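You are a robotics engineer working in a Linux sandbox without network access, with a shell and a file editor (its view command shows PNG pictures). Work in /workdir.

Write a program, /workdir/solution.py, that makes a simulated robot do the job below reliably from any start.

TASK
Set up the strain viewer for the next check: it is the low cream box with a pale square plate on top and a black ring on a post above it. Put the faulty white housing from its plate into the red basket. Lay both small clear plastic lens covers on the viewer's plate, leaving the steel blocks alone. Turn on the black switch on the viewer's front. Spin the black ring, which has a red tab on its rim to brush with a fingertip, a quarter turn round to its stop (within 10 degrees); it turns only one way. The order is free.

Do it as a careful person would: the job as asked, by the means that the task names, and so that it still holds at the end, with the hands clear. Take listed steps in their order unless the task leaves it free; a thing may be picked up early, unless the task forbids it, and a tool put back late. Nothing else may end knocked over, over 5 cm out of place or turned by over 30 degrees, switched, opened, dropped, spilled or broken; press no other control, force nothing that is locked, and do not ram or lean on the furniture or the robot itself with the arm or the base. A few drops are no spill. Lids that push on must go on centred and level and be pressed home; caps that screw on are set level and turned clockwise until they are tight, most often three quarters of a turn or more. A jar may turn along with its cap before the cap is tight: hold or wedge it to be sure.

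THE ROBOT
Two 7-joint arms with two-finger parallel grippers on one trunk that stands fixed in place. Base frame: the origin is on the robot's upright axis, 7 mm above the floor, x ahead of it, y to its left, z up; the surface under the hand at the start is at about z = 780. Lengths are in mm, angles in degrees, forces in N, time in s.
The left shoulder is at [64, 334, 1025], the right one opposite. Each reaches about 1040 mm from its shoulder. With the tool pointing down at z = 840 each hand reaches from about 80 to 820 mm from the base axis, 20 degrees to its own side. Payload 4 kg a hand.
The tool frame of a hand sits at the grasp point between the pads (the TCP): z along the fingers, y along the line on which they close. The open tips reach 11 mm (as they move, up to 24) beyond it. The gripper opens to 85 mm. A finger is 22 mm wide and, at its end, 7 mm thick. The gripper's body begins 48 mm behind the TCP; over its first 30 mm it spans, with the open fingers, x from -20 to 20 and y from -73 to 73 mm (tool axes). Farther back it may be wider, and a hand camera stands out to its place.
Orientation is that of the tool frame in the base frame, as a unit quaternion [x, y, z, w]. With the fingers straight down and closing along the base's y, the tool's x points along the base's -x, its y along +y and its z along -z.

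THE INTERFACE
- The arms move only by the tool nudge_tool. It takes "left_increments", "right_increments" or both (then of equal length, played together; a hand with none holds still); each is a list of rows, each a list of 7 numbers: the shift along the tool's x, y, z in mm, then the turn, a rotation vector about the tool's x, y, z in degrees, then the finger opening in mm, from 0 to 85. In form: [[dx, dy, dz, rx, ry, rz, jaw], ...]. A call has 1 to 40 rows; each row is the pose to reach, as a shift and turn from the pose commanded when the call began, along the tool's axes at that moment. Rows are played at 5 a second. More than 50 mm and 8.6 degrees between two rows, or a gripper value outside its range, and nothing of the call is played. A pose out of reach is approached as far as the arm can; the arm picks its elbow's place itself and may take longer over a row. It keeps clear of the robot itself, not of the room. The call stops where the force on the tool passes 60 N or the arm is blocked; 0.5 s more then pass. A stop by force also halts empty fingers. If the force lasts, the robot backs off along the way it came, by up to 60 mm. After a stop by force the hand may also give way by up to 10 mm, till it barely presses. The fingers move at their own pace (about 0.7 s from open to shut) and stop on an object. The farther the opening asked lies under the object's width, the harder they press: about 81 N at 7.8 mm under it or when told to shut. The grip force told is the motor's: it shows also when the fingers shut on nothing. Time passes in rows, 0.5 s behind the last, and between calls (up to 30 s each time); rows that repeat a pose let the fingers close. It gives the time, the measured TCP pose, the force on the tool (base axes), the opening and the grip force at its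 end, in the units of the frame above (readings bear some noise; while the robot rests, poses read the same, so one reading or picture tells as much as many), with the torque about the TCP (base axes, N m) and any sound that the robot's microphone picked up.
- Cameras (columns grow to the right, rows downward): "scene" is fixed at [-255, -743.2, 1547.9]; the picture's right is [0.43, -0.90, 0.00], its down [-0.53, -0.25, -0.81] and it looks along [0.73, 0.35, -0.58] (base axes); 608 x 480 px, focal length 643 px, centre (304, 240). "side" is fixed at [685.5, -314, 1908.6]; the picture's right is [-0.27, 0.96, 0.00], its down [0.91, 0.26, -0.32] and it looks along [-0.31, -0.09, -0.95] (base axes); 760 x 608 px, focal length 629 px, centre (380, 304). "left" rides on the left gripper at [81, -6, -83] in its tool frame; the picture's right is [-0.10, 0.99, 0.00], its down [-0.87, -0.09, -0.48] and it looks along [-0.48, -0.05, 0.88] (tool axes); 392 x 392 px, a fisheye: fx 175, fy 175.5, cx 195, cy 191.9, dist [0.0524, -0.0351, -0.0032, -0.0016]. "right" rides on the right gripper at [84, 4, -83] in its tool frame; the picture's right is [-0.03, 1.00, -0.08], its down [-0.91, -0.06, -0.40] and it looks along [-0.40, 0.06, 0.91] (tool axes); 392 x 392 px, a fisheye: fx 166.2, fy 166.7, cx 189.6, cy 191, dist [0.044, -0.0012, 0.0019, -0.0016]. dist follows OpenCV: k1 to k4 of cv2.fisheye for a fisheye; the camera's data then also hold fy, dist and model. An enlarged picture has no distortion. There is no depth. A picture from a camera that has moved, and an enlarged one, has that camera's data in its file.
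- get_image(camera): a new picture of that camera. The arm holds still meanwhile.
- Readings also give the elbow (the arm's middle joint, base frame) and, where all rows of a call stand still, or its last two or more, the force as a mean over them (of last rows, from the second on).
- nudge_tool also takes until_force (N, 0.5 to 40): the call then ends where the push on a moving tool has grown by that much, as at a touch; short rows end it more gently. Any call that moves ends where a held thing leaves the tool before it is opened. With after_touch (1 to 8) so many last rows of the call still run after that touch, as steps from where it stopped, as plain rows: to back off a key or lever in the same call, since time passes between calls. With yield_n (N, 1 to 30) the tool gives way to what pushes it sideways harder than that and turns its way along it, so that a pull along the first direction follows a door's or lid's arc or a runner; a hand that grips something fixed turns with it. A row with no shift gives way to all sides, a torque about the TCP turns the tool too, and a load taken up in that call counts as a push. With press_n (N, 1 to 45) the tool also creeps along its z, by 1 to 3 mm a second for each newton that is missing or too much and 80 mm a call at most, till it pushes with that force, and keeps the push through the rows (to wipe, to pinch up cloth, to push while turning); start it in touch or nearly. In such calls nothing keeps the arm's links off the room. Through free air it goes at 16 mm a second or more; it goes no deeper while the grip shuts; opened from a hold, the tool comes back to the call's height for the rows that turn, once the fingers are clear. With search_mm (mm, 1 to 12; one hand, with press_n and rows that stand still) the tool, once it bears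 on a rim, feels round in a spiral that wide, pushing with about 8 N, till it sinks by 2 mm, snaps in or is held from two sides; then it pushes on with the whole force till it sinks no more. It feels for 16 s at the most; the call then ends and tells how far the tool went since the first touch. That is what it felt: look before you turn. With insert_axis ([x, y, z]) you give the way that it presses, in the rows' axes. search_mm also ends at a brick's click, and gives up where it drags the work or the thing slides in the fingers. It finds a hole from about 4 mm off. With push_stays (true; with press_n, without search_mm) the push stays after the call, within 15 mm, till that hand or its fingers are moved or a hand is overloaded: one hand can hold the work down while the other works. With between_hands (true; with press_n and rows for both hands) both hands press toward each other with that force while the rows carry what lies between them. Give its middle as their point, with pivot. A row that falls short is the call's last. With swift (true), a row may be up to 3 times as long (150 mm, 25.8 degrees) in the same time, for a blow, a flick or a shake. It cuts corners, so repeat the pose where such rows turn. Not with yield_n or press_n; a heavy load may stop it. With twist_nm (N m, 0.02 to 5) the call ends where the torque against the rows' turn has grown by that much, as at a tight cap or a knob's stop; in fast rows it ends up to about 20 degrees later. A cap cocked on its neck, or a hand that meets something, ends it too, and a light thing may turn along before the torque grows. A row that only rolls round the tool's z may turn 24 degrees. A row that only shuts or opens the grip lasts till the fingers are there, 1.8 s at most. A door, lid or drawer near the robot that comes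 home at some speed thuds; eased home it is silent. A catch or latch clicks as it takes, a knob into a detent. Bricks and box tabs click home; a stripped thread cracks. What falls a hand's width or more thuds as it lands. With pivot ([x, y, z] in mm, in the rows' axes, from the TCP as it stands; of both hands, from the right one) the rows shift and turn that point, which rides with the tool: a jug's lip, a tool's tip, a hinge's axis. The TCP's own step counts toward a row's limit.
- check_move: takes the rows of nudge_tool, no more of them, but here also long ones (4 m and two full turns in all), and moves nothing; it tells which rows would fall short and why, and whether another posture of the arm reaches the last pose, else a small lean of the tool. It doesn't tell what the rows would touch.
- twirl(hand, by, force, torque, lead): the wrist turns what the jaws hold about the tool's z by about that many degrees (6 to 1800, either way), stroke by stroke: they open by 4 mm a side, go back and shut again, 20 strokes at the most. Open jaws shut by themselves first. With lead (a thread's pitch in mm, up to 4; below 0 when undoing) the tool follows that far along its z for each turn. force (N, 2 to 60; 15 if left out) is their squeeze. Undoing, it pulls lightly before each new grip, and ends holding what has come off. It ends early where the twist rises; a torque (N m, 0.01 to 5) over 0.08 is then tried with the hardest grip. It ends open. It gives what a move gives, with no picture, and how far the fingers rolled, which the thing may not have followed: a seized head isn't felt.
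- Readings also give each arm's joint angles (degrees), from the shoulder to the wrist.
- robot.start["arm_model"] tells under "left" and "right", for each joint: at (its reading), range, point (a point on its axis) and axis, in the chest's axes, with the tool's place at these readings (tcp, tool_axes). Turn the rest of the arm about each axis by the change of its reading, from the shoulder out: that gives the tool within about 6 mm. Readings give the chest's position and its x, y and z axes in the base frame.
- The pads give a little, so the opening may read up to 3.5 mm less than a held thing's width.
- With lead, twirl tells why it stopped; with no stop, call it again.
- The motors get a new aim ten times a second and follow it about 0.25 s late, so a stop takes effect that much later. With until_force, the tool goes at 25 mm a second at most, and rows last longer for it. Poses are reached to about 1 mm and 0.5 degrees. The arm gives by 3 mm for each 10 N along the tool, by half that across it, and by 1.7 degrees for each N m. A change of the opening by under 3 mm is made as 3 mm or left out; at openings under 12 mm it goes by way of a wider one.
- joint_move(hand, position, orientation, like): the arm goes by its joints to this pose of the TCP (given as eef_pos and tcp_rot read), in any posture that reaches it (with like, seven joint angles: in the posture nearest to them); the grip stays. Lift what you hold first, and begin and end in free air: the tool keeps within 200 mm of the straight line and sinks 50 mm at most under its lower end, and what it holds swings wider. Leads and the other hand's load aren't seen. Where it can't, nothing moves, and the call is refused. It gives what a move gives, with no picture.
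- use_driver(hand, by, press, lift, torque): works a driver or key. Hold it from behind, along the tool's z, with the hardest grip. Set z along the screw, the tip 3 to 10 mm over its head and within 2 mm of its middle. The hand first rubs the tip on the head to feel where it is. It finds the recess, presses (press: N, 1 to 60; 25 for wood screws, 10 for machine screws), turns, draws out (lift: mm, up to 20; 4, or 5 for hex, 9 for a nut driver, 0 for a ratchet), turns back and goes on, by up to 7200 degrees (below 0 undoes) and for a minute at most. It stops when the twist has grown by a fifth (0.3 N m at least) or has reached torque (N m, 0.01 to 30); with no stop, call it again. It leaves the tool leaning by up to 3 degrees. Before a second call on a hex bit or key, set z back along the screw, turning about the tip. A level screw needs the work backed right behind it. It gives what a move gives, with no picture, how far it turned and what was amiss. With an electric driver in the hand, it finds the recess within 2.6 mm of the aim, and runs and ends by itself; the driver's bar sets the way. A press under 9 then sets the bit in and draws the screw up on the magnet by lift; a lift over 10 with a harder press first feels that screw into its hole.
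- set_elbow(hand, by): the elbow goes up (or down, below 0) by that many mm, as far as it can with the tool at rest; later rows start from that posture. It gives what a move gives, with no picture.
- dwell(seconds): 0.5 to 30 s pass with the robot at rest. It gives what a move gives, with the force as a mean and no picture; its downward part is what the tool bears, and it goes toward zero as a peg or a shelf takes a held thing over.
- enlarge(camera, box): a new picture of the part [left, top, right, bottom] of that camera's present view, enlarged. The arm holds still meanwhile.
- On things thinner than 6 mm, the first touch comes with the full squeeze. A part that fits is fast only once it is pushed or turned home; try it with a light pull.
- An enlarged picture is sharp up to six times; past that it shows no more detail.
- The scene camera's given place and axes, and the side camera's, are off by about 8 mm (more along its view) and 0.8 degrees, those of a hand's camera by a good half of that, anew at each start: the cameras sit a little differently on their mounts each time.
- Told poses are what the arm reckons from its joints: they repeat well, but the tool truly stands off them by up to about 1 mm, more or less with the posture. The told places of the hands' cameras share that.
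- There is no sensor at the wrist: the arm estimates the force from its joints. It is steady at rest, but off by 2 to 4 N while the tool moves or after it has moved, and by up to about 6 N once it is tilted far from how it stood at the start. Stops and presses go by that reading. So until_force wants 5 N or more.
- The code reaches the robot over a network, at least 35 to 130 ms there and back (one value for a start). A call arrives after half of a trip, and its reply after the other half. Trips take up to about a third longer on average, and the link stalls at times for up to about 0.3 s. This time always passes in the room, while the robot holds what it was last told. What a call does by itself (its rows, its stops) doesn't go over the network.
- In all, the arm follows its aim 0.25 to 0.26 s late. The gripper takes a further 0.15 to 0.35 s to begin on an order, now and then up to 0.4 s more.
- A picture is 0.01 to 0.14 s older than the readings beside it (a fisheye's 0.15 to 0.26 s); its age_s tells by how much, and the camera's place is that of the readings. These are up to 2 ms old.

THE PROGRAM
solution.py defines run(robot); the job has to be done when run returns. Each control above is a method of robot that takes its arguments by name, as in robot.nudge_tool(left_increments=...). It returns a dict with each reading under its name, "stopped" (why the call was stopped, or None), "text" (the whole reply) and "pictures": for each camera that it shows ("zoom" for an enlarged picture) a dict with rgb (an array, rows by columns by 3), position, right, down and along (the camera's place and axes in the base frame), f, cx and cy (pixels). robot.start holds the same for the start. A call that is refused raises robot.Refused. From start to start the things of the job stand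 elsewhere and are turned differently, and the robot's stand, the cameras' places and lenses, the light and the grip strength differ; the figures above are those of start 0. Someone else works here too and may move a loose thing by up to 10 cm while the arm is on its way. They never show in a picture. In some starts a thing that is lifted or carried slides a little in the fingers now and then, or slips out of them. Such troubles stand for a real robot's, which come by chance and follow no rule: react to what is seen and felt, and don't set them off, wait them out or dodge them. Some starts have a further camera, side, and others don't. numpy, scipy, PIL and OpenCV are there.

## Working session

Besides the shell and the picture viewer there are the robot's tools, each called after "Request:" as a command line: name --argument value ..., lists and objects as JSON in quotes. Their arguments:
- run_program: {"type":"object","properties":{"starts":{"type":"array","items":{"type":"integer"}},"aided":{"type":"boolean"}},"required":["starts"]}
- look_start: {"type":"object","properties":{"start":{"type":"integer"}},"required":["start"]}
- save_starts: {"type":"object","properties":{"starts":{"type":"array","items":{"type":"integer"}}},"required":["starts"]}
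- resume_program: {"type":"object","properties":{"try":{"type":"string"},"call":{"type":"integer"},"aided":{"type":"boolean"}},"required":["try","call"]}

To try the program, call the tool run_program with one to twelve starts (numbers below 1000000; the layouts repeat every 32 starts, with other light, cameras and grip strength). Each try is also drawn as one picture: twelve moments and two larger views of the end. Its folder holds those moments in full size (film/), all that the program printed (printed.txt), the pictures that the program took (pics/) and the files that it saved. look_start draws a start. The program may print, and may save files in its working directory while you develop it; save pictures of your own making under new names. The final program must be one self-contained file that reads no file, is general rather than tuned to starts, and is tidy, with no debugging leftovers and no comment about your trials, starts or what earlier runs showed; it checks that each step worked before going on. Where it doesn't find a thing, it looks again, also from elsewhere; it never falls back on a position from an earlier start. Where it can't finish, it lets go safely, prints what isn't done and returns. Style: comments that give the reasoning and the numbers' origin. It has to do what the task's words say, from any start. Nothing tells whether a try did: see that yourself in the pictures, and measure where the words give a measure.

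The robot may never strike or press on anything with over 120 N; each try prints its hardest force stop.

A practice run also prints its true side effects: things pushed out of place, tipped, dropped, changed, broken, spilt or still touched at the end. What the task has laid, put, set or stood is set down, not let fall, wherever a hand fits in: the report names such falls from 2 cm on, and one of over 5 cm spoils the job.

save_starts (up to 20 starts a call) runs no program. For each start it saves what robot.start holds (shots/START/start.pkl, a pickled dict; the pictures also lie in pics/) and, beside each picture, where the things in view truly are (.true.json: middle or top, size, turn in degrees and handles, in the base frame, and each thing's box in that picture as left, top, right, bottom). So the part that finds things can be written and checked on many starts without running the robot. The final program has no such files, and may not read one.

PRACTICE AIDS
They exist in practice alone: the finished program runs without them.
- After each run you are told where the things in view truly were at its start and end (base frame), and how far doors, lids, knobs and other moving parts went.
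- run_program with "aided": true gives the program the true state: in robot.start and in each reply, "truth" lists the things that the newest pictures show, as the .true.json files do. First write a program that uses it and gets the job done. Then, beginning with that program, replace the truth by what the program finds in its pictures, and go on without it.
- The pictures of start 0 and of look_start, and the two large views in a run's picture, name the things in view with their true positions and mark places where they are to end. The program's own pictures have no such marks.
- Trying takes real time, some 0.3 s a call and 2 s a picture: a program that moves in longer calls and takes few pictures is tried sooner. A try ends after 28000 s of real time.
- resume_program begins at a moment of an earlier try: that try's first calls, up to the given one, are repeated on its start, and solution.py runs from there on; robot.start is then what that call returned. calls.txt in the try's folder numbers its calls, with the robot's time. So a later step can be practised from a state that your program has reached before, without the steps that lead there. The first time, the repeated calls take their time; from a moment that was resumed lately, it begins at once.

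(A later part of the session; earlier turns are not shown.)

```bash
cd /workdir/dev; cat src/35_looks.py src/40_plan.py src/45_scene.py
```

```text
# ----------------------------------------------------------------------------------------------
# How things look. White and clear parts on a pale bench have no colour to go by under changing
# light, but their edges are sharp; so each thing is a few convex solids whose edges are sought.
# ----------------------------------------------------------------------------------------------

PALE, DARK, RED = (0, 0), (1, 0), (0, 1)
# The least bend, in degrees, at which an edge inside the outline shows. Black parts show none.
CRISP, ROUND, BLACK = 35, 80, 180


class Shape:
    """solids: pairs of corner points and one of the bends above. marks: pairs of points and their tone."""

    def __init__(self, solids, marks=()):
        self.solids, self.planes, ends, faces, creases = solids, [], [], [], []
        for points, bend in solids:
            hull = ConvexHull(points)
            self.planes.append(np.unique(hull.equations.round(4), axis=0))
            for (face, corner), other in np.ndenumerate(hull.neighbors):
                cos = hull.equations[face, :3] @ hull.equations[other, :3]
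                if face < other and cos < 0.9995:
                    ends.append(hull.points[np.delete(hull.simplices[face], corner)])
                    faces.append(hull.equations[[face, other]])
                    creases.append(cos < np.cos(np.radians(bend)))
        self.ends, self.faces, self.creases = np.array(ends), np.array(faces), np.array(creases)
        self.marks = np.array([(*point, *tone) for points, tone in marks for point in points]).reshape(-1, 5)
        self.points = np.vstack([points for points, _ in solids])
        self.size = np.ptp(self.points, axis=0)

    def hides(self, eye, points):
        """Whether the ray from each point to the eye goes more than 0.2 mm deep through a solid."""
        hidden = np.zeros(len(points), bool)
        for planes in self.planes:
            outside, rate = points @ planes[:, :3].T + planes[:, 3] + 0.2, (eye - points) @ planes[:, :3].T + 1e-9
            crossing = -outside / rate
            hidden |= np.where(rate < 0, crossing, 0).max(1, initial=0) < np.where(rate > 0, crossing, 1).min(1, initial=1)
        return hidden

    def edges(self, eye, count):
        """Up to count points spread over the edges that show from the eye, and the piece of edge at each."""
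        facing = self.faces[..., :3] @ eye + self.faces[..., 3] > 0
        first, last = self.ends[(facing.sum(1) == 1) | (facing.all(1) & self.creases)].transpose(1, 0, 2)
        lengths = np.cumsum([0, *np.linalg.norm(last - first, axis=1)])
        at = (np.arange(count) + 0.5) * lengths[-1] / count
        edge = np.searchsorted(lengths, at) - 1
        ways = unit(last - first)[edge]
        points = first[edge] + ways * (at - lengths[edge])[:, None]
        shown = ~self.hides(eye, points)
        return points[shown], ways[shown] * lengths[-1] / count

    def lying(self, pitch, roll):
        """The same thing on another face, with the middle of its foot at the origin again."""
        axes = Place(0, 0, 0, 0, 1, pitch, roll).axes
        points = self.points @ axes.T
        foot = points.min(0) + np.ptp(points, axis=0) * [0.5, 0.5, 0]
        return Shape([(part @ axes.T - foot, bend) for part, bend in self.solids])


def slab(outline, *heights):
    return np.array([(x, y, z) for x, y in outline for z in heights], float)


def disc(x, y, radius, sides=16):
    return [(x, y) + radius * heading(angle)[:2] for angle in np.arange(sides) * 360 / sides]


def rounded(half_x, half_y, radius):
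    return [p for sx in (-1, 1) for sy in (-1, 1) for p in disc(sx * (half_x - radius), sy * (half_y - radius), radius)]


def chamfered(low, high, by):
    return np.vstack([corners(low + inset, high - inset) for inset in by * (1 - np.eye(3))])


TAB = slab(disc(-TAB_ORBIT, 0, TAB_RADIUS), RING_TOP, TAB_TOP)
PADDLE = chamfered((-20, -PADDLE_THICKNESS / 2, -15), (0, PADDLE_THICKNESS / 2, 15), 2)
COLLAR = slab(disc(0, 0, 10.7), 0, 8)[:, [2, 0, 1]]

TAB_SHAPE = Shape([(TAB, ROUND)], [(slab(disc(-TAB_ORBIT, 0, 3, 3), 297, 308, 319), RED)])    # about the ring's axis
SWITCH_SHAPE = Shape([(PADDLE, BLACK), (COLLAR, BLACK)], [(corners((-14, -1, -9), (-6, 1, 9)), DARK)])    # about its hub
VIEWER_SHAPE = Shape(
    [(corners((-70, -70, BOX_TOP), (70, 70, PLATE_TOP)), CRISP),
     (chamfered((-100, -100, FOOT_TOP), (100, 100, BOX_TOP), 8), CRISP),
     (chamfered((-120, -120, 0), (160, 120, FOOT_TOP), 3), CRISP),
     (slab(disc(125, 0, 9), FOOT_TOP, 299), ROUND),
     (chamfered((65, -12, 275), (135, 12, 290), 3), BLACK),
     (np.vstack([slab(disc(0, 0, 66.8, 12), -4, 4), slab(disc(0, 0, 60, 12), -8, 8)]) + RING_MIDDLE, BLACK),
     *((slab(disc(x, y, 7.5), FOOT_TOP, 19), BLACK) for x in (-104, 144) for y in (-104, 104))],
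    [(slab(disc(0, 0, 56, 7), 0) + RING_MIDDLE, DARK), (slab([(85, 0), (98, 0), (111, 0)], 283), DARK),
     (slab(disc(0, 0, 80, 8), BOX_TOP), PALE)])

BASKET_SHAPE = Shape(
    [(corners((-118, -88, 58), (118, 88, 61)), CRISP),
     (np.vstack([corners((-93, -64, 0), (93, 64, 0)), corners((-111, -81, 59), (111, 81, 59))]), BLACK)],
    [(slab(itertools.product((-80, -30, 30, 80), (-45, 0, 45)), 30), RED)])

COVER_SHAPE = Shape([(slab(rounded(26.7, 17.8, 6), 0, 12.5), ROUND), (slab(rounded(24, 15, 6), 11.5, 16), ROUND)])

HOUSING_SHAPE = Shape(     # floor, left wall, right wall, end wall, rib
    [(slab([(-33, -23.5), (-33, 23.5), (18, 23.5), (29.3, 14.7), (33.7, 2), (32.3, -12.5), (24, -23.5)], 0, 3), ROUND),
     (slab([(-33.5, 0), (-33.5, 20), (-10, 20), (2, 17.5), (12, 11), (18, 2), (18, 0)], 21, 24)[:, [0, 2, 1]], ROUND),
     (slab([(-33.5, 0), (-33.5, 20), (0, 20), (10, 17), (19, 11), (24, 3.5), (24, 0)], -24, -21)[:, [0, 2, 1]], ROUND),
     (corners((-33.5, -23.5, 0), (-30.5, 23.5, 19.7)), ROUND),
     (corners((1, -22, 2), (3, 22, 10)), ROUND)])

# These only serve to tell what is hidden.
BASKET_WALLS = Shape([(corners(low, high), ROUND) for name, low, high, _ in basket_blocks() if name == "basket"])
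GAUGE_AND_BOOTH = Shape([(corners(low, high), BLACK) for name, low, high, _ in FIXTURES if name in ("gauge", "light booth")])


# ----------------------------------------------------------------------------------------------
# Planning: clearances, postures for a stroke of the tool, and ways through free air.
# ----------------------------------------------------------------------------------------------

NO_LOAD = np.zeros((0, 4))
WORK_GAP = 1.5       # least gap during a slow stroke, over the 2 mm in the hand's outline
JOINT_LEVERS = np.array([1, 1, 0.7, 0.7, 0.3, 0.3, 0.1])     # about how far each joint's turn moves the hand

# A stroke is a short row of tool poses that begins in free air. cost ranks it among its rivals.
Stroke = namedtuple("Stroke", "poses cost")
Option = namedtuple("Option", "stroke first last cost")     # with the postures at its two ends


class Room:
    """Upright blocks with rounded edges, and the idle arm. groups: pairs of a place and blocks in its
    frame; these are grown by the doubt about where they are."""

    def __init__(self, groups, doubt, idle_arm):
        rows, self.names = [], []
        for place, blocks, grown in [(*group, doubt) for group in groups] + [(Place(0, 0, 0, 0, 1), STAND, 0)]:
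            for name, low, high, radius in blocks:
                low, high = np.array(low, float), np.array(high, float)
                half = place.scale * ((high - low) / 2 - [radius, radius, 0]) + grown * EZ
                rows.append([*place.to_base((low + high) / 2), *heading(place.yaw)[:2], *half, place.scale * radius + grown])
                self.names.append(name)
        for x, y, z, radius in idle_arm:
            rows.append([x, y, z, 1, 0, 0, 0, radius + 20, radius + 20])
            self.names.append("idle arm")
        self.rows = np.array(rows, np.float32)

    @staticmethod
    def distances(points, rows):
        x, y, z, cos, sin, half_x, half_y, half_z, radius = rows.T
        points = points.astype(np.float32)
        dx, dy = points[:, :1] - x, points[:, 1:2] - y

        def corner(a, b):
            return np.sqrt(np.maximum(a, 0) ** 2 + np.maximum(b, 0) ** 2) + np.minimum(np.maximum(a, b), 0)

        flat = corner(np.abs(cos * dx + sin * dy) - half_x, np.abs(cos * dy - sin * dx) - half_y) - radius
        return corner(flat, np.abs(points[:, 2:] - z) - half_z)

    def gap(self, centres, radii, touching=()):
        """For each set of spheres, the least gap to the blocks not named in touching, up to 60 mm.
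        A block that is far from a ball round all the spheres is left out, for speed."""
        rows = self.rows[[name not in touching for name in self.names]]
        out = np.full(len(centres), 60.0)
        for i in range(0, len(centres), 64):
            part = centres[i:i + 64]
            middle = part.mean(1)
            size = (np.linalg.norm(part - middle[:, None], axis=2) + radii).max()
            near = rows[self.distances(middle, rows).min(0) < size + 60]
            if len(near):
                gaps = self.distances(part.reshape(-1, 3), near).min(1).reshape(len(part), -1) - radii
                out[i:i + 64] = np.minimum(gaps.min(1), 60.0)
        return out

    def open_to(self, eye, points):
        """Which of the points can be seen from the eye. Rays are tested every 12 mm over the 700 mm
        next to the points; beyond that they have left everything that is tall."""
        points = np.atleast_2d(points)
        length = np.linalg.norm(eye - points, axis=1)[:, None, None]
        rays = points[:, None] + unit(eye - points)[:, None] * np.minimum(np.arange(15, 700, 12)[:, None], length)
        return self.gap(rays, np.zeros(1), ("stand", "thing", "target")) > 0


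def carried(tools, spheres):
    return spheres[:, :3] @ tools[:, :3, :3].transpose(0, 2, 1) + tools[:, None, :3, 3]


class Planner:
    """Plans for one arm with a given opening and load (spheres in the tool frame)."""

    def __init__(self, arm, room, opening, load=NO_LOAD):
        self.arm, self.room, self.load = arm, room, load
        self.fingers, self.body = finger_spheres(opening), body_spheres(opening, arm.camera)

    def hand_gaps(self, tools, touching=(), loaded=True):
        """The gaps of the fingers with the load, and of the hand's body. The fingers and the load may
        come up to the blocks named in touching. The block named target is the load before it is taken."""
        tips = self.room.gap(carried(tools, self.fingers), self.fingers[:, 3], touching)
        if loaded and len(self.load):
            tips = np.minimum(tips, self.room.gap(carried(tools, self.load), self.load[:, 3], (*touching, "target")))
        return tips, self.room.gap(carried(tools, self.body), self.body[:, 3])

    def arm_gaps(self, q):
        """The links against the room, and the hand against the arm's own upper arm and column."""
        tools, points, axes = self.arm.forward(q)
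        gaps = [self.room.gap(*self.arm.link_spheres(tools, points, axes))]
        hand, shoulder = carried(tools, HAND_BULK), points[:, None, 1]
        for link in (points[:, None, 3] - shoulder, -285 * EZ):
            along = np.clip(((hand - shoulder) * link).sum(-1) / (link * link).sum(-1), 0, 1)
            apart = np.linalg.norm(hand - shoulder - along[..., None] * link, axis=2) - HAND_BULK[:, 3] - 75
            gaps.append(apart.min(1))
        return gaps

    def gaps(self, q):
        """For each posture: the fingers with the load, the hand's body, and the three of arm_gaps."""
        return np.column_stack([*self.hand_gaps(self.arm.forward(q)[0]), *self.arm_gaps(q)])

    def options(self, strokes, touching=(), least=WORK_GAP, most=60):
        """The postures in which the best strokes can be made, cheapest first. Narrow gaps, joints
        near their limits and joints that have to race all add to a stroke's own cost."""
        strokes = [s for s in strokes if self.arm.may_reach(np.array(s.poses)).all()]
        if not strokes:
            return []
        poses = np.array([s.poses for s in strokes])
        # At the last pose a load rests where it lies or is to lie, so its own gap doesn't count.
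        gaps = np.array([self.hand_gaps(poses[:, i], touching if i else (), i == 0 or i < poses.shape[1] - 1)
                         for i in range(poses.shape[1])])
        gaps = np.vstack([gaps.min(0), gaps[0].min(0) - 6])     # tips, body, and the beginning in free air
        cost = np.array([s.cost for s in strokes]) + np.array([6, 12, 8]) @ (1 / (np.maximum(gaps, 0) + 2))
        chosen = np.array([i for i in np.argsort(cost) if gaps[:, i].min() >= least][:most], int)
        if not len(chosen):
            return []
        q, index = self.arm.postures(poses[chosen, 0])
        index, trail = chosen[index], np.zeros((len(q), 0, 7))
        for i in range(poses.shape[1]):
            q, reached = self.arm.follow(q, poses[index, i])
            good = reached & (self.arm.slack(q) > 3)
            q, index, trail = q[good], index[good], np.concatenate([trail, q[:, None]], axis=1)[good]
        if not len(q):
            return []
        checked = trail[:, sorted({*range(0, trail.shape[1], 2), trail.shape[1] - 1})]
        arm_gap = np.min(self.arm_gaps(checked.reshape(-1, 7)), axis=0).reshape(len(q), -1).min(1)
        race = np.degrees(np.abs(np.diff(trail, axis=1)).max(axis=(1, 2), initial=0))
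        cost = cost[index] + 12 / (np.maximum(arm_gap, 0) + 4) + 12 / self.arm.slack(trail).min(1) + (race / 25) ** 2
        return [Option(strokes[index[i]], trail[i, 0], trail[i, -1], cost[i])
                for i in np.argsort(cost) if arm_gap[i] >= least and race[i] < 45]

    def route(self, start, goal, wanted, toll=None):
        """Postures from start to goal with straight legs in joint space that keep the wanted gap, or None.
        Way points are drawn round the straight line, ever wider, and each is joined to both ends and to
        its neighbours. toll(tools, end_tools) prices tool poses."""
        nodes = ends = np.array([start, goal])
        end_gaps, end_tools = self.gaps(ends), self.arm.forward(ends)[0]

        def prices(a, b):
            rates, size = np.ones(len(a)), np.abs(b - a).max(1)
            for spacing in (12, 1.2):     # a quick sieve first; 1.2 degrees are at most 20 mm at the hand
                legs = np.flatnonzero(np.isfinite(rates))
                if not len(legs):
                    break
                counts = (np.degrees(size[legs]) / spacing).astype(int) + 3
                q = np.vstack([np.linspace(a[leg], b[leg], count) for leg, count in zip(legs, counts)])
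                # Near an end that is itself closer to something, the gap only has to grow.
                away = np.degrees(np.abs(q[:, None] - ends).max(2))
                need = np.minimum((end_gaps - 3 + wanted * away[..., None] / 40).min(1), wanted)
                rate = np.where((self.gaps(q) >= need).all(1), 1.0, np.inf)
                if toll:
                    rate += toll(self.arm.forward(q)[0], end_tools)
                rates[legs] = np.add.reduceat(rate, np.cumsum(counts) - counts) / counts
            return rates * (size + 0.3 * np.linalg.norm(b - a, axis=1)) + 0.3

        net, draw = np.full((2, 2), prices(ends[:1], ends[1:])[0]), np.random.default_rng(0)
        if np.isfinite(net).all() and not toll:
            return [start, goal]
        for spread in np.linspace(0.15, 1.2, 12):
            t = np.clip(draw.uniform(-0.2, 1.2, (400, 1)), 0, 1)
            via = start * (1 - t) + goal * t + draw.normal(0, spread, (400, 7)) * draw.uniform(0.3, 1.2, (400, 1))
            via = np.clip(via, self.arm.low + 0.1, self.arm.high - 0.1)
            via = via[self.gaps(via).min(1) >= wanted][:70]
            new, nodes = np.arange(len(via)) + len(nodes), np.vstack([nodes, via])
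            apart = np.linalg.norm((via[:, None] - nodes) * JOINT_LEVERS, axis=2)
            apart[:, :2], apart[np.arange(len(via)), new] = 0, np.inf
            i, j = (index.ravel() for index in np.broadcast_arrays(new[:, None], np.argsort(apart)[:, :5]))
            net = np.pad(net, (0, len(via)), constant_values=np.inf)
            net[i, j] = prices(nodes[i], nodes[j])
            costs, following = dijkstra(net, directed=False, indices=1, return_predecessors=True)
            if np.isfinite(costs[0]):
                way = [0]
                while way[-1] != 1:
                    way.append(following[way[-1]])
                return list(nodes[way])
        return None


# ----------------------------------------------------------------------------------------------
# What is known about the workplace.
# ----------------------------------------------------------------------------------------------

# shapes: the thing on each face that it can lie on. period: the turn after which it looks the same.
# step: of the sweeps for it, in mm. hold_at: where along its length it is gripped. sides: the
# directions, in its own frame, from which the hand may come. tilts: the fingers' angles from the upright.
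Kind = namedtuple("Kind", "name shapes period step hold_at sides tilts")
HOUSING = Kind("housing", [HOUSING_SHAPE.lying(*way) for way in ((0, 0), (0, 180), (14, 180), (0, 90), (0, -90))],
               360, 3.0, -8.0, (0, 180), (5, 20, 30, 37, 44, 50, 57, 64))     # held by its two tall walls
COVER = Kind("lens cover", [COVER_SHAPE.lying(0, roll) for roll in (0, 180, 90, -90)],
             180, 3.0, 0.0, (0, 90, 180, 270), (5, 20, 30, 37, 44, 57))
BASKET = Kind("basket", [BASKET_SHAPE], 180, 8.0, 0.0, (), ())


class Thing:
    def __init__(self, kind):
        self.kind, self.place, self.shape = kind, None, kind.shapes[0]
        self.views = ()      # the pictures that show it at this place

    @property
    def on_edge(self):
        return self.shape.size[2] > self.shape.size[1]

    def moved_to(self, place):
        self.place, self.views = place, ()

    def believe(self, match):
        """Take a match over, if there is one. Returns whether there is."""
        if match:
            self.place, self.shape, self.views = match.place, match.shape, match.views
        return bool(match)


class Scene:
    def __init__(self):
        self.viewer, self.ring_turn = None, 0.0
        self.doubt = 60.0     # mm by which the viewer may be off: one far camera can't tell size from distance
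        self.housing, self.basket, self.covers = Thing(HOUSING), Thing(BASKET), [Thing(COVER), Thing(COVER)]

    def known_things(self, without):
        return [thing for thing in (self.basket, self.housing, *self.covers) if thing.place and thing is not without]

    def room(self, arm_spheres=NO_LOAD, target=None, without=None):
        groups = [(self.viewer, FIXTURES + tab_block(self.ring_turn))]
        for thing in self.known_things(without):
            solid = solid_block("target" if thing is target else "thing", thing.shape.size)
            groups.append((thing.place, basket_blocks() if thing is self.basket else solid))
        return Room(groups, self.doubt, arm_spheres)

    def screens(self, sought):
        things = [(BASKET_WALLS if thing is self.basket else thing.shape, thing.place) for thing in self.known_things(sought)]
        return [(VIEWER_SHAPE, self.viewer), (GAUGE_AND_BOOTH, self.viewer), *things]

    def in_basket(self, place):
        if not self.basket.place:
            return False
        x, y, z = np.abs(self.basket.place.to_model(place.foot))
        return x < 95 and y < 65 and z < 30

    def on_plate(self, place):
        """A cover reaches 30 mm from its middle, so this keeps all of it on the plate of 140 mm."""
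        x, y, z = np.abs(self.viewer.to_model(place.foot) - PLATE_TOP * EZ)
        return max(x, y) < 40 and z < 5

    def let_down(self, thing, points):
        """The points let down on to whatever would bear the thing there."""
        x, y, _ = self.viewer.to_model(points).T
        heights = np.select([np.maximum(abs(x), abs(y)) < 96, (100 < x) & (x < 160) & (abs(y) < 120)], [PLATE_TOP, FOOT_TOP])
        if self.basket in self.known_things(thing):
            heights += BASKET_FLOOR * (np.abs(self.basket.place.to_model(points))[:, :2] < (95, 65)).all(1)
        return self.viewer.to_base(np.column_stack([x, y, heights]))

    def resting(self, thing, place):
        return place._replace(z=self.let_down(thing, [place.foot])[0, 2], scale=self.viewer.scale)

    def possible_feet(self, thing, points):
        """Those of the points, let down, at which the thing could lie. This rules out the other cover
        and the corner with the steel blocks."""
        feet = self.let_down(thing, points)
        spots = self.viewer.to_model(feet)[:, :2]
        on_bench = ((spots > BENCH[:2]) & (spots < BENCH[2:])).all(1)
        return feet[on_bench & (self.room(without=thing).gap(feet[:, None] + 12 * EZ, np.zeros(1), ("lead",)) > 6)]

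    def support(self, place):
        """The names of the blocks that a thing at this place lies on."""
        height = self.viewer.to_model(place.foot)[2]
        if self.in_basket(place):
            return "basket floor", "bench"
        return ("box",) if height > 60 else ("foot",) if height > 10 else ("bench",)

    def is_free(self, thing, place, gap):
        """Whether the thing could lie here: well on a surface, and with this gap all round."""
        x, y, z = self.viewer.to_model(place.foot)
        on_top = max(abs(x), abs(y)) < 76 if z > 60 else x > BENCH[0] + 45 and y > BENCH[1] + 45
        rim = place.to_base(thing.shape.size * list(itertools.product((-0.5, 0, 0.5), (-0.5, 0, 0.5), [0.4])))
        return on_top and self.room(without=thing).gap(rim[None], np.zeros(1), self.support(place))[0] >= gap

    # Spots are pairs of a place and its cost.

    def basket_spots(self):
        basket = self.basket.place
        return [(Place(*basket.to_base([x, y, BASKET_FLOOR]), basket.yaw + turn, basket.scale), np.hypot(x, 2 * y) / 200)
                for x, y, turn in itertools.product((-50, 0, 50), (-20, 0, 20), range(0, 360, 30))]

    def plate_spots(self):
        """Toward the plate's corners, so that either cover leaves room for the other and the fingers."""
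        return [(Place(*self.viewer.to_base([x, y, PLATE_TOP]), self.viewer.yaw + turn, self.viewer.scale), 0.0)
                for x, y, turn in itertools.product((-29, 29), (-29, 29), range(0, 360, 15))]

    def open_spots(self, thing):
        """Bare bench to the left and right of the viewer, for a change of grip."""
        spots = [Place(*self.viewer.to_base([x, y, 0]), 0.0, self.viewer.scale)
                 for x, y in itertools.product((-190, -110, -30, 50), (-215, -180, 185, 225))]
        spots = [s for s in spots if np.linalg.norm(s.foot - thing.place.foot) > 40 and self.is_free(thing, s, 35)]
        return [(spot._replace(yaw=turn), 0.0) for spot in spots for turn in range(0, 360, 30)]
```

```bash
cd /workdir/dev; cat src/50_strokes.py src/55_body.py src/60_camera.py
```

```text
# ----------------------------------------------------------------------------------------------
# Strokes: the tool's ways to take, set down, turn and look.
# ----------------------------------------------------------------------------------------------

TIP_LIFT = 2.5    # the pads' lowest corner over the surface: the cameras find heights to about 1 mm

# take, put: the tool's pose in the thing's level frame as it lies now, and as it is to lie.
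# laid: its shape then. load: spheres round it in the tool's frame.
Grip = namedtuple("Grip", "take put laid width opening load cost")


def leaning(lean, tilt):
    """The direction from the tips to the wrist: tilt degrees from the upright, toward the heading lean."""
    return np.sin(np.radians(tilt)) * heading(lean) + np.cos(np.radians(tilt)) * EZ


def grips(thing):
    """Grips across a flat thing. The fingers close level and tilt about the line on which they
    close, because the ring hangs over the plate and an upright hand doesn't fit under it.
    Where reach or the post forbid a square grip, the fingers may stand skew to the sides; the thing
    then either turns square as they close or is held by the pads' edges."""
    kind, scale = thing.kind, thing.place.scale
    laid, sides, skews, lifted_from = thing.shape, kind.sides, (0, -10, 10, -20, 20), lambda side: np.eye(4)
    if kind is COVER and thing.on_edge:
        # It is taken by its ends, and the hand rocks over by a quarter turn on the way, which lays it flat.
        laid, sides, skews = kind.shapes[0], (90, -90), (0,)

        def lifted_from(side):
            return pose(spin(EX, side), scale * laid.size[[0, 2, 1]] * [0, side / 180, 0.5])

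    size, hold = scale * laid.size, scale * kind.hold_at * EX
    radius = size[2] / 2
    xs, ys = (np.linspace(-1, 1, n) * max(half - radius, 0) for half, n in zip(size[:2] / 2 + 1, (4, 2)))
    spheres = np.array([(x, y, radius) for x in xs for y in ys])
    for side, skew, tilt, flip, raised in itertools.product(sides, skews, kind.tilts, (1, -1), (0, 4)):
        width, length = size[[1, 0]] if side % 180 == 0 else size[[0, 1]]
        if raised and tilt < 45:      # a higher grip only serves to keep a low hand off the surface
            continue
        tool = tool_pose(flip * heading(side + skew + 90), -leaning(side + skew, tilt), np.zeros(3))
        pad = apply(tool, [(x, 0, tip_reach(width) - back) for x in np.linspace(-PAD_HALF, PAD_HALF, 8)
                           for back in range(0, 38, 3)])
        lift = max(TIP_LIFT + raised, size[2] - 28) - pad[:, 2].min()     # the pad, 38 mm long, spans its top edge
        # The part of the pad that lies on the thing's side is centred on the place to hold.
        contact = pad[pad[:, 2] + lift < size[2]].mean(0)
        tool = shifted(tool, hold + [-contact[0], -contact[1], lift])
        centres = np.vstack([(spheres - hold) @ spin(EZ, turn).T + hold for turn in {0, skew}])
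        load = np.column_stack([apply(np.linalg.inv(tool), centres), np.full(len(centres), radius)])
        span = width * np.cos(np.radians(skew)) + length * abs(np.sin(np.radians(skew)))
        cost = (tilt / 60) ** 2 + (skew / 11) ** 2 + raised / 2.5 + 0.5 * (width > length)
        yield Grip(lifted_from(side) @ tool, tool, laid, width, min(span + 15, WIDE_OPEN), load, cost)


def landings(end, cost=0.0):
    """Strokes that end at this tool pose: in from the wrist's side along one of several slopes (the
    flat, long ones pass under the ring), and the last few mm straight down."""
    x, y, z = -end[:3, 2]
    lean, tilt = np.degrees([np.arctan2(y, x), np.arccos(z)])
    for slope, length, drop in ((0, 70, 14), (min(tilt, 50), 60, 12), (68, 80, 6), (80, 140, 5)):
        poses = [shifted(end, drop * EZ + t * length * leaning(lean, slope)) for t in np.linspace(1, 0, 5)]
        yield Stroke([*poses, end], cost + length / 200 + 3 / drop)


# The shut fingers are 13 mm thick at the tip, and 27 mm from 6 mm behind it.
FINGERTIP = np.array([(sx * x, sy * y, tip_reach(0) - back) for sx in (-1, 1) for sy in (-1, 1)
                      for x, y, first in ((PAD_HALF, 6.5, 0), (7.5, 13.5, 6)) for back in range(first, 40, 2)])


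def fingertip_at(point, ahead, z, roll, floor, top):
    """The tool pose in which the shut fingers, along z, just touch an upright face at point from
    behind. They reach down to floor; the face ends at top. At a roll of 0 or 180 degrees their
    broad edge is in front."""
    tool = tool_pose(spin(z, roll) @ unit(ahead - z * (ahead @ z)), z, np.zeros(3))
    outline = apply(tool, FINGERTIP)
    lift = floor - outline[:, 2].min()
    outline = outline[outline[:, 2] + lift < top]
    reach, across = outline @ ahead, np.cross(EZ, ahead)
    middle = (outline[reach > reach.max() - 2] @ across).mean()
    return shifted(tool, (point - reach.max() * ahead - middle * across) * [1, 1, 0] + lift * EZ)


def finger_directions(step, rolls):
    """Directions and rolls for a pushing finger, with a cost that favours the upright and the square."""
    leans = [(0, 0)] + list(itertools.product(range(0, 360, step), (15, 30, 42, 52)))
    return [(-leaning(lean, tilt), roll + flip, (tilt / 35) ** 2 + abs(roll) / 8)
            for lean, tilt in leans for roll in rolls for flip in (0, 180)]


def push_strokes(thing, side, skew, distance):
    """Slide a thing with the shut fingers. They bear on the face opposite to side (degrees, in its
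    own frame) and go skew to that, along a line through its middle so that it doesn't spin away."""
    kind, place = thing.kind, thing.place
    size, ahead, way = place.scale * thing.shape.size, heading(place.yaw + side), heading(place.yaw + side + skew)
    middle = place.to_base(kind.hold_at * EX)
    depth = size[0 if side % 180 == 0 else 1] / 2 + (middle - place.foot) @ ahead
    floor, top = TIP_LIFT + 1, 0.85 * size[2]
    if thing.shape is HOUSING.shapes[0] and side == 180:     # its nose is open, so the fingers go in to the rib
        depth, floor, top = place.scale * (3 - kind.hold_at), TIP_LIFT + 3, 10
    behind = middle - way * depth / (way @ ahead)
    for z, roll, cost in finger_directions(6, (0, -30, 30)):
        touch = fingertip_at(behind, ahead, z, roll, place.z + floor, place.z + top)
        along = [shifted(touch, t * way) for t in (-5, distance / 3, 2 * distance / 3, distance, distance - 7)]
        up = 50 * unit(EZ - 2 * z)
        # The fingers come in lengthwise, or else back over the thing and down behind it.
        for come in ((up, up / 2), (30 * EZ + 45 * way, 20 * EZ)):
            yield Stroke([*(shifted(along[0], by) for by in come), *along, shifted(along[-1], up)], cost)


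def ring_strokes(viewer, turn, beyond):
    """Brush the tab round with the shut fingers' tip, from turn to some degrees beyond the stop.
    The fingers keep their direction and only roll, so that their broad edge always faces the tab."""
    floor, top = (viewer.to_base([0, 0, z])[2] for z in (RING_TOP + 11, TAB_TOP))
    for z, roll, cost in finger_directions(20, [0]):
        arc = []
        for angle in [*np.linspace(turn - 10, 90 + beyond, 10), 80]:
            ahead = viewer.axes @ heading(angle - 90)
            behind = viewer.to_base(tab_position(angle)) - viewer.scale * TAB_RADIUS * ahead
            arc.append(fingertip_at(behind, ahead, z, roll, floor, top))
        yield Stroke([shifted(arc[0], 45 * EZ), *arc, shifted(arc[-1], 45 * EZ)], cost)


SWITCH_OPENING = 50.0     # the idle finger then stays well clear of the 30 mm paddle


def switch_strokes(viewer, turn, beyond):
    """Push the paddle's upper end over with one pad, from turn to some degrees beyond ON.
    A gripped paddle would swing the wrist through 440 mm, which the arm often can't follow; this way
    the hand keeps its attitude. slant is the fingers' angle from the switch's axis, cant the pad's
    angle from the upright; the paddle goes from 45 degrees left of the upright to 45 right."""
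    axis, scale = viewer.axes[:, 0], viewer.scale

    def blade(angle):
        along = viewer.axes @ spin(EX, angle) @ EZ
        return along, np.cross(axis, along)

    for slant, cant, flip in itertools.product(range(40, 91, 10), (-30, -20, -10, 0, 10), (1, -1)):
        up, ahead = blade(cant)
        sin, cos = np.sin(np.radians(slant)), np.cos(np.radians(slant))
        z, edge = cos * axis - sin * up, sin * axis + cos * up
        # The pad's inner corner stays 2 mm off the collar. The point that bears lies further along
        # the tip's edge, where that leaves the paddle, 18 mm out from the collar.
        run = min(2 * PAD_HALF, (18 * scale - 2) / sin)
        to_tcp = (run - PAD_HALF) * edge - tip_reach(SWITCH_OPENING) * z + SWITCH_OPENING / 2 * ahead
        hub = viewer.to_base(SWITCH_HUB) - (2 + run * sin) * axis
        arc = []
        for angle in np.linspace(turn, 90 + beyond, 9) - 45:
            along, normal = blade(angle)
            # While the paddle leans toward the pad, its end bears on the pad's face; the tip reaches
            # well past it, or it would ride up on the end. Later the tip bears on the paddle's face,
            # and reaches less far, for a longer lever.
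            end = hub + scale * (14 * along - PADDLE_THICKNESS / 2 * normal)
            past = scale * np.interp(angle, (-25, 15), (8.5, 5.0))
            arc.append(tool_pose(flip * ahead, z, end - past * (up if angle < cant else along) + to_tcp))
        come, leave = shifted(arc[0], -6 * ahead), shifted(arc[-1], -8 * blade(45)[1])
        yield Stroke([shifted(come, -50 * z), come, *arc, leave, shifted(leave, -50 * z)],
                     ((cant + 20) / 20) ** 2 + ((slant - 70) / 30) ** 2)


def faces_switch(viewer, eye):
    """Whether the eye is within 50 degrees of the switch's axis."""
    return unit(viewer.to_model(eye) - SWITCH_HUB)[0] < -0.64


def eye_points(target, distances, elevations):
    return [target + distance * leaning(azimuth, 90 - elevation)
            for distance, elevation, azimuth in itertools.product(distances, elevations, range(0, 360, 30))]


def look_poses(arm, eye, target):
    """Tool poses from which the hand's camera sees the target. It is kept 18 degrees above the middle
    of the picture, which leaves some 27 degrees round it free of the fingers."""
    ray, sight = arm.camera[:3, :3] @ spin(EX, 18) @ EZ, unit(target - eye)
    from_ray = np.linalg.inv(tool_pose(unit(np.cross(ray, EX)), ray, arm.camera[:3, 3]))
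    return [tool_pose(spin(sight, roll) @ unit(np.cross(sight, EZ)), sight, eye) @ from_ray for roll in range(0, 360, 45)]


# ----------------------------------------------------------------------------------------------
# Driving the arms.
# ----------------------------------------------------------------------------------------------

GUARD = 8.0       # N that end a stroke as a touch: twice the error of the force reading


class Refusal(Trouble):
    pass


class Body:
    """Turns poses and postures into the robot's controls, and keeps the latest readings."""

    def __init__(self, robot):
        self.robot, self.reading = robot, robot.start
        self.arms = [Arm(hand, robot.start) for hand in ("left", "right")]
        self.jaw = {arm: min(self.width(arm), WIDE_OPEN) for arm in self.arms}
        self.aim = {arm: self.tool(arm) for arm in self.arms}     # rows count from the pose last commanded
        self.settled = True

    def tool(self, arm):
        return arm.read_pose(self.reading)

    def joints(self, arm):
        return arm.read_joints(self.reading)

    def width(self, arm):
        return self.reading[arm.hand + "_width"]

    def force(self, arm):
        return np.array(self.reading[arm.hand + "_ft_force"])

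    def spheres(self):
        """Both arms as they stand, to tell what they hide from a camera."""
        return np.vstack([arm.outline(self.reading, np.vstack([finger_spheres(width), body_spheres(width, arm.camera)]))
                          for arm in self.arms for width in [min(self.width(arm), WIDE_OPEN)]])

    def send(self, control, **arguments):
        """Returns why the call was stopped, or None."""
        try:
            reply = getattr(self.robot, control)(**arguments)
        except self.robot.Refused as refusal:
            raise Refusal(f"the robot refused a move ({refusal})") from None
        self.reading, self.settled = {**self.reading, **reply}, control == "dwell"
        return reply["stopped"]

    def enlarge(self, camera, box):
        """A picture may be 0.26 s older than the pose that comes with it, so the arm has to rest first."""
        if not self.settled:
            self.send("dwell", seconds=0.5)
        return self.robot.enlarge(camera=camera, box=box)["pictures"]["zoom"]

    def note_aim(self, arm, goal):
        cut_short = self.reading["stopped"] or "out of reach" in self.reading["text"]
        self.aim[arm] = self.tool(arm) if cut_short else goal

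    def glide(self, arm, poses, step=20.0, guard=None):
        """Through the poses in straight lines, step mm and 6 degrees a row at the most.
        Returns why it was stopped, or None."""
        path = [self.aim[arm]]
        for goal in poses:
            here = path[-1]
            shift, turn = goal[:3, 3] - here[:3, 3], Rotation.from_matrix(here[:3, :3].T @ goal[:3, :3]).as_rotvec()
            count = int(max(np.linalg.norm(shift) / step, np.degrees(np.linalg.norm(turn)) / 6)) + 1
            path += [pose(here[:3, :3] @ Rotation.from_rotvec(t * turn).as_matrix(), here[:3, 3] + t * shift)
                     for t in np.arange(1, count + 1) / count]
        for first in range(1, len(path), 40):
            part = path[first:first + 40]
            steps = np.linalg.inv(self.aim[arm]) @ np.array(part)
            rows = np.column_stack([steps[:, :3, 3], Rotation.from_matrix(steps[:, :3, :3]).as_rotvec(degrees=True),
                                    np.full(len(steps), self.jaw[arm])])
            arguments = {arm.hand + "_increments": rows.tolist(), **({"until_force": guard} if guard else {})}
            stopped = self.send("nudge_tool", **arguments)
            self.note_aim(arm, part[-1])
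            if stopped:
                return stopped
        return None

    def set_jaw(self, arm, opening):
        """The gripper may take 0.75 s to begin and 0.7 s to move, so the pose is held for six rows."""
        self.jaw[arm] = float(np.clip(opening, 0, WIDE_OPEN))
        self.send("nudge_tool", **{arm.hand + "_increments": [[0, 0, 0, 0, 0, 0, self.jaw[arm]]] * 6})
        self.note_aim(arm, self.aim[arm])

    def go_to(self, arm, posture):
        """Returns why it was stopped, or None."""
        goal = arm.forward(posture)[0][0]
        stopped = self.send("joint_move", hand=arm.hand, position=goal[:3, 3].tolist(),
                            orientation=Rotation.from_matrix(goal[:3, :3]).as_quat().tolist(),
                            like=np.degrees(posture).tolist())
        self.note_aim(arm, goal)
        return stopped


# ----------------------------------------------------------------------------------------------
# Cameras. All looking is done in enlarged pictures: they are sharper and have no distortion.
# ----------------------------------------------------------------------------------------------


class Camera:
    def __init__(self, name, picture, arm=None):
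        self.name, self.arm, self.told = name, arm, told_pose(picture)
        self.size = np.array(picture["rgb"].shape[1::-1])
        self.focal = np.array([picture["f"], picture.get("fy", picture["f"])])
        self.centre = np.array([picture["cx"], picture["cy"]])
        self.fisheye = picture["dist"] if picture.get("model") == "fisheye" else None
        # How it truly sits against its told place (mm and degrees in its own axes), and the stated size of that.
        self.error = np.zeros(6)
        self.slack = np.array([8, 8, 14, 0.8, 0.8, 0.8]) * (0.5 if arm else 1)

    def corrected(self, told):
        return told @ pose(Rotation.from_rotvec(self.error[3:], degrees=True).as_matrix(), self.error[:3])

    def now(self, reading):
        return self.corrected(self.arm.read_pose(reading) @ self.arm.camera if self.arm else self.told)

    def pixels(self, slopes):
        """Where rays with these slopes against the camera's axis lie in the whole picture."""
        if self.fisheye is not None:
            angle = np.arctan(np.linalg.norm(slopes, axis=-1, keepdims=True))
            slopes = unit(slopes) * angle * np.polyval([*self.fisheye[::-1], 1], angle ** 2)
        return self.centre + self.focal * slopes

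    def box(self, reading, points):
        """The part of the picture to enlarge for these points, or None if they are out of view. Beyond
        a slope of 1.6 an enlarged picture is too stretched to be of use; past six times nothing is gained."""
        local = apply(np.linalg.inv(self.now(reading)), points)
        slopes = np.clip(local[:, :2] / np.maximum(local[:, 2:], 1), -1.6, 1.6)
        pixels = np.clip(self.pixels(slopes), 0, self.size)
        if local[:, 2].max() < 30 or np.ptp(slopes, axis=0).min() < 0.01 or np.ptp(pixels, axis=0).min() < 6:
            return None
        # A fisheye's box is widened till it holds its own straightened corners, so the innermost ones count.
        frame = self.pixels(corners(slopes.min(0), slopes.max(0))).reshape(2, 2, 2)
        low = np.clip([frame[0, :, 0].max(), frame[:, 0, 1].max()], 0, self.size)
        high = np.clip([frame[1, :, 0].min(), frame[:, 1, 1].min()], 0, self.size)
        half = np.maximum(high - low, self.size / 8) / 2
        middle = np.clip((low + high) / 2, half, self.size - half)
        return np.round([*(middle - half), *(middle + half)]).astype(int).tolist()


def blur(image, sigma):
    return cv2.GaussianBlur(image, (0, 0), sigma)


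class View:
    """A picture without distortion. robot: spheres round the robot's parts as they stood.
    screens: pairs of a shape and its place that may hide what is sought."""

    def __init__(self, camera, picture, robot, screens=()):
        self.camera, self.told, self.robot, self.screens = camera, told_pose(picture), robot, screens
        self.lens = np.array([[picture["f"], 0, picture["cx"] - 0.5], [0, picture["f"], picture["cy"] - 0.5], [0, 0, 1]])
        self.rgb = picture["rgb"].astype(np.float32)
        self.size = np.array(self.rgb.shape[1::-1])
        self.fields = {}

    @property
    def eye(self):
        return apply(self.told, self.camera.error[:3])

    def rays(self, points):
        """Pixels times depth, and depth."""
        return apply(np.linalg.inv(self.camera.corrected(self.told)), points) @ self.lens.T

    def pixels(self, points):
        rays = self.rays(points)
        return rays[..., :2] / np.maximum(rays[..., 2:], 1)

    def per_mm(self, points):
        return self.lens[0, 0] / max(np.median(self.rays(points)[:, 2]), 30)

    def outline(self, shape, place, count):
        points, pieces = shape.edges(place.to_model(self.eye), count)
        return place.to_base(points), place.scale * pieces @ place.axes.T

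    @cached_property
    def unexplained(self):
        """0 within about 1 mm of the screens' own edges, which could pass for a thing's; 1 elsewhere."""
        mask = np.ones(self.size[::-1], np.uint8)
        for shape, place in self.screens:
            points, pieces = self.outline(shape, place, 800)
            ends = np.stack([points - pieces / 2, points + pieces / 2], axis=1)[self.frames(points)]
            if len(ends):
                width = int(2 * self.per_mm(ends[:, 0])) + 2
                cv2.polylines(mask, list(self.pixels(ends).round().astype(np.int32)), False, 0, width)
        return mask

    def frames(self, points):
        pixels = self.pixels(points)
        return ((pixels > 2) & (pixels < self.size - 3)).all(1) & (self.rays(points)[:, 2] > 30)

    def shows(self, points):
        shown = self.frames(points)
        to_robot, radii = self.robot[:, :3] - self.eye, self.robot[:, 3]
        along, distance = unit(points - self.eye) @ to_robot.T, np.linalg.norm(points - self.eye, axis=1)
        shown &= ~((along > radii) & (along < distance[:, None]) & ((to_robot ** 2).sum(1) - along ** 2 < radii ** 2)).any(1)
        for shape, place in self.screens:
            shown &= ~shape.hides(place.to_model(self.eye), place.to_model(points))
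        return shown

    def read(self, image, points, shifts):
        """The image's values at each point (columns) after each shift (rows)."""
        rays = self.rays(points).astype(np.float32).T[:, None]
        rays = rays + (self.rays(shifts) - self.rays(np.zeros(3))).astype(np.float32).T[:, :, None]
        u, v = rays[:2] / np.maximum(rays[2], 1) + 0.5
        width, height = self.size.tolist()
        at = np.clip(v, 0, height - 1).astype(np.int32) * width + np.clip(u, 0, width - 1).astype(np.int32)
        return image.reshape(width * height, *image.shape[2:]).take(at, axis=0)

    @cached_property
    def tones(self):
        """How dark and how red each pixel is, from 0 to 1. Black parts have under 0.35 of the bench's
        brightness. In red ones red exceeds the other colours by over 0.5 of itself; a colour cast gives 0.2."""
        rgb = blur(self.rgb, 0.8)
        brightness = rgb.max(2)
        red = np.clip(((rgb[..., 0] - rgb[..., 1:].max(2)) / (rgb[..., 0] + 12) - 0.25) / 0.15, 0, 1)
        dark = np.clip((0.55 - brightness / (np.percentile(brightness, 80) + 1)) / 0.2, 0, 1)
        return np.pad(np.dstack([dark * (1 - red), red])[1:-1, 1:-1], ((1, 1), (1, 1), (0, 0)), constant_values=0.15)

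    def edge_field(self, sigma):
        """For each pixel a complex number: its phase is twice the direction across the edge, its size
        goes to 1 on any edge that stands out of the grain, however faint. Soft shading is taken off."""
        sigma = 1.26 ** round(np.log(max(sigma, 0.8)) / np.log(1.26))
        if sigma not in self.fields:
            sharp = blur(self.rgb, sigma) - 0.85 * blur(self.rgb, 3 * sigma)
            slope = cv2.Sobel(sharp, -1, 1, 0) + 1j * cv2.Sobel(sharp, -1, 0, 1)
            energy = (np.abs(slope) ** 2).sum(2)
            grain = np.percentile(energy[::4, ::4], 35) + (0.2 / sigma) ** 2
            field = (slope ** 2).sum(2) / (np.maximum(energy, blur(energy, 1.5 * sigma)) + 4 * grain)
            self.fields[sigma] = np.pad(field[1:-1, 1:-1], 1).astype(np.complex64) * self.unexplained
        return self.fields[sigma]

    def directions(self, points, pieces):
        """How pieces of edge run in the picture, as complex numbers."""
        return unit(self.pixels(points + pieces) - self.pixels(points)) @ [1, 1j]

    def edge_evidence(self, points, pieces, shifts, grain):
        """For each piece of edge after each shift: 1 where the picture has such an edge, -1 where it has
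        one across it, and 0 where it has none. Clutter thus adds up to nothing. grain is the blur in mm;
        it sets how exactly the edges have to lie."""
        field = self.edge_field(grain * self.per_mm(points))
        return (self.read(field, points, shifts) * np.conj(-self.directions(points, pieces) ** 2).astype(np.complex64)).real

    def nearest_edges(self, points, pieces, reach):
        """Look up to reach mm across each piece of edge. Returns where an edge is, the direction across
        it (mm per pixel) and whether there is one. Averaging along the piece brings out faint edges."""
        pixels, per_mm = self.pixels(points), self.per_mm(points)
        along = self.pixels(points + pieces) - pixels
        across = unit(along[:, ::-1] * [1, -1])
        reach = max(reach * per_mm, 2)
        steps = np.arange(-reach - 3, reach + 3, 0.5)
        strips = (pixels[:, None, None] + along[:, None, None] * np.linspace(-0.5, 0.5, 7)[:, None, None]
                  + across[:, None, None] * steps[:, None]).astype(np.float32)
        colours = cv2.remap(self.rgb, strips.reshape(len(points), -1, 2), None, cv2.INTER_LINEAR,
                            borderMode=cv2.BORDER_REPLICATE).reshape(len(points), 7, -1, 3).mean(1)
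        slope = np.linalg.norm(gaussian_filter1d(colours, 2, axis=1, order=1), axis=2)
        grain = np.percentile(slope, 25) + 0.02
        before, peak, after, steps = slope[:, :-2], slope[:, 1:-1], slope[:, 2:], steps[1:-1]
        merit = (peak > before) & (peak >= after) & (peak > 2 * grain) & (np.abs(steps) <= reach)
        merit = merit * peak / (peak + 6 * grain) * np.exp(-0.7 * (steps / reach) ** 2)
        best = np.arange(len(points)), merit.argmax(1)
        offset = steps[best[1]] + 0.25 * (after - before)[best] / np.maximum((2 * peak - before - after)[best], 1e-6)
        return pixels + across * offset[:, None], across / per_mm, merit[best] > 0
```

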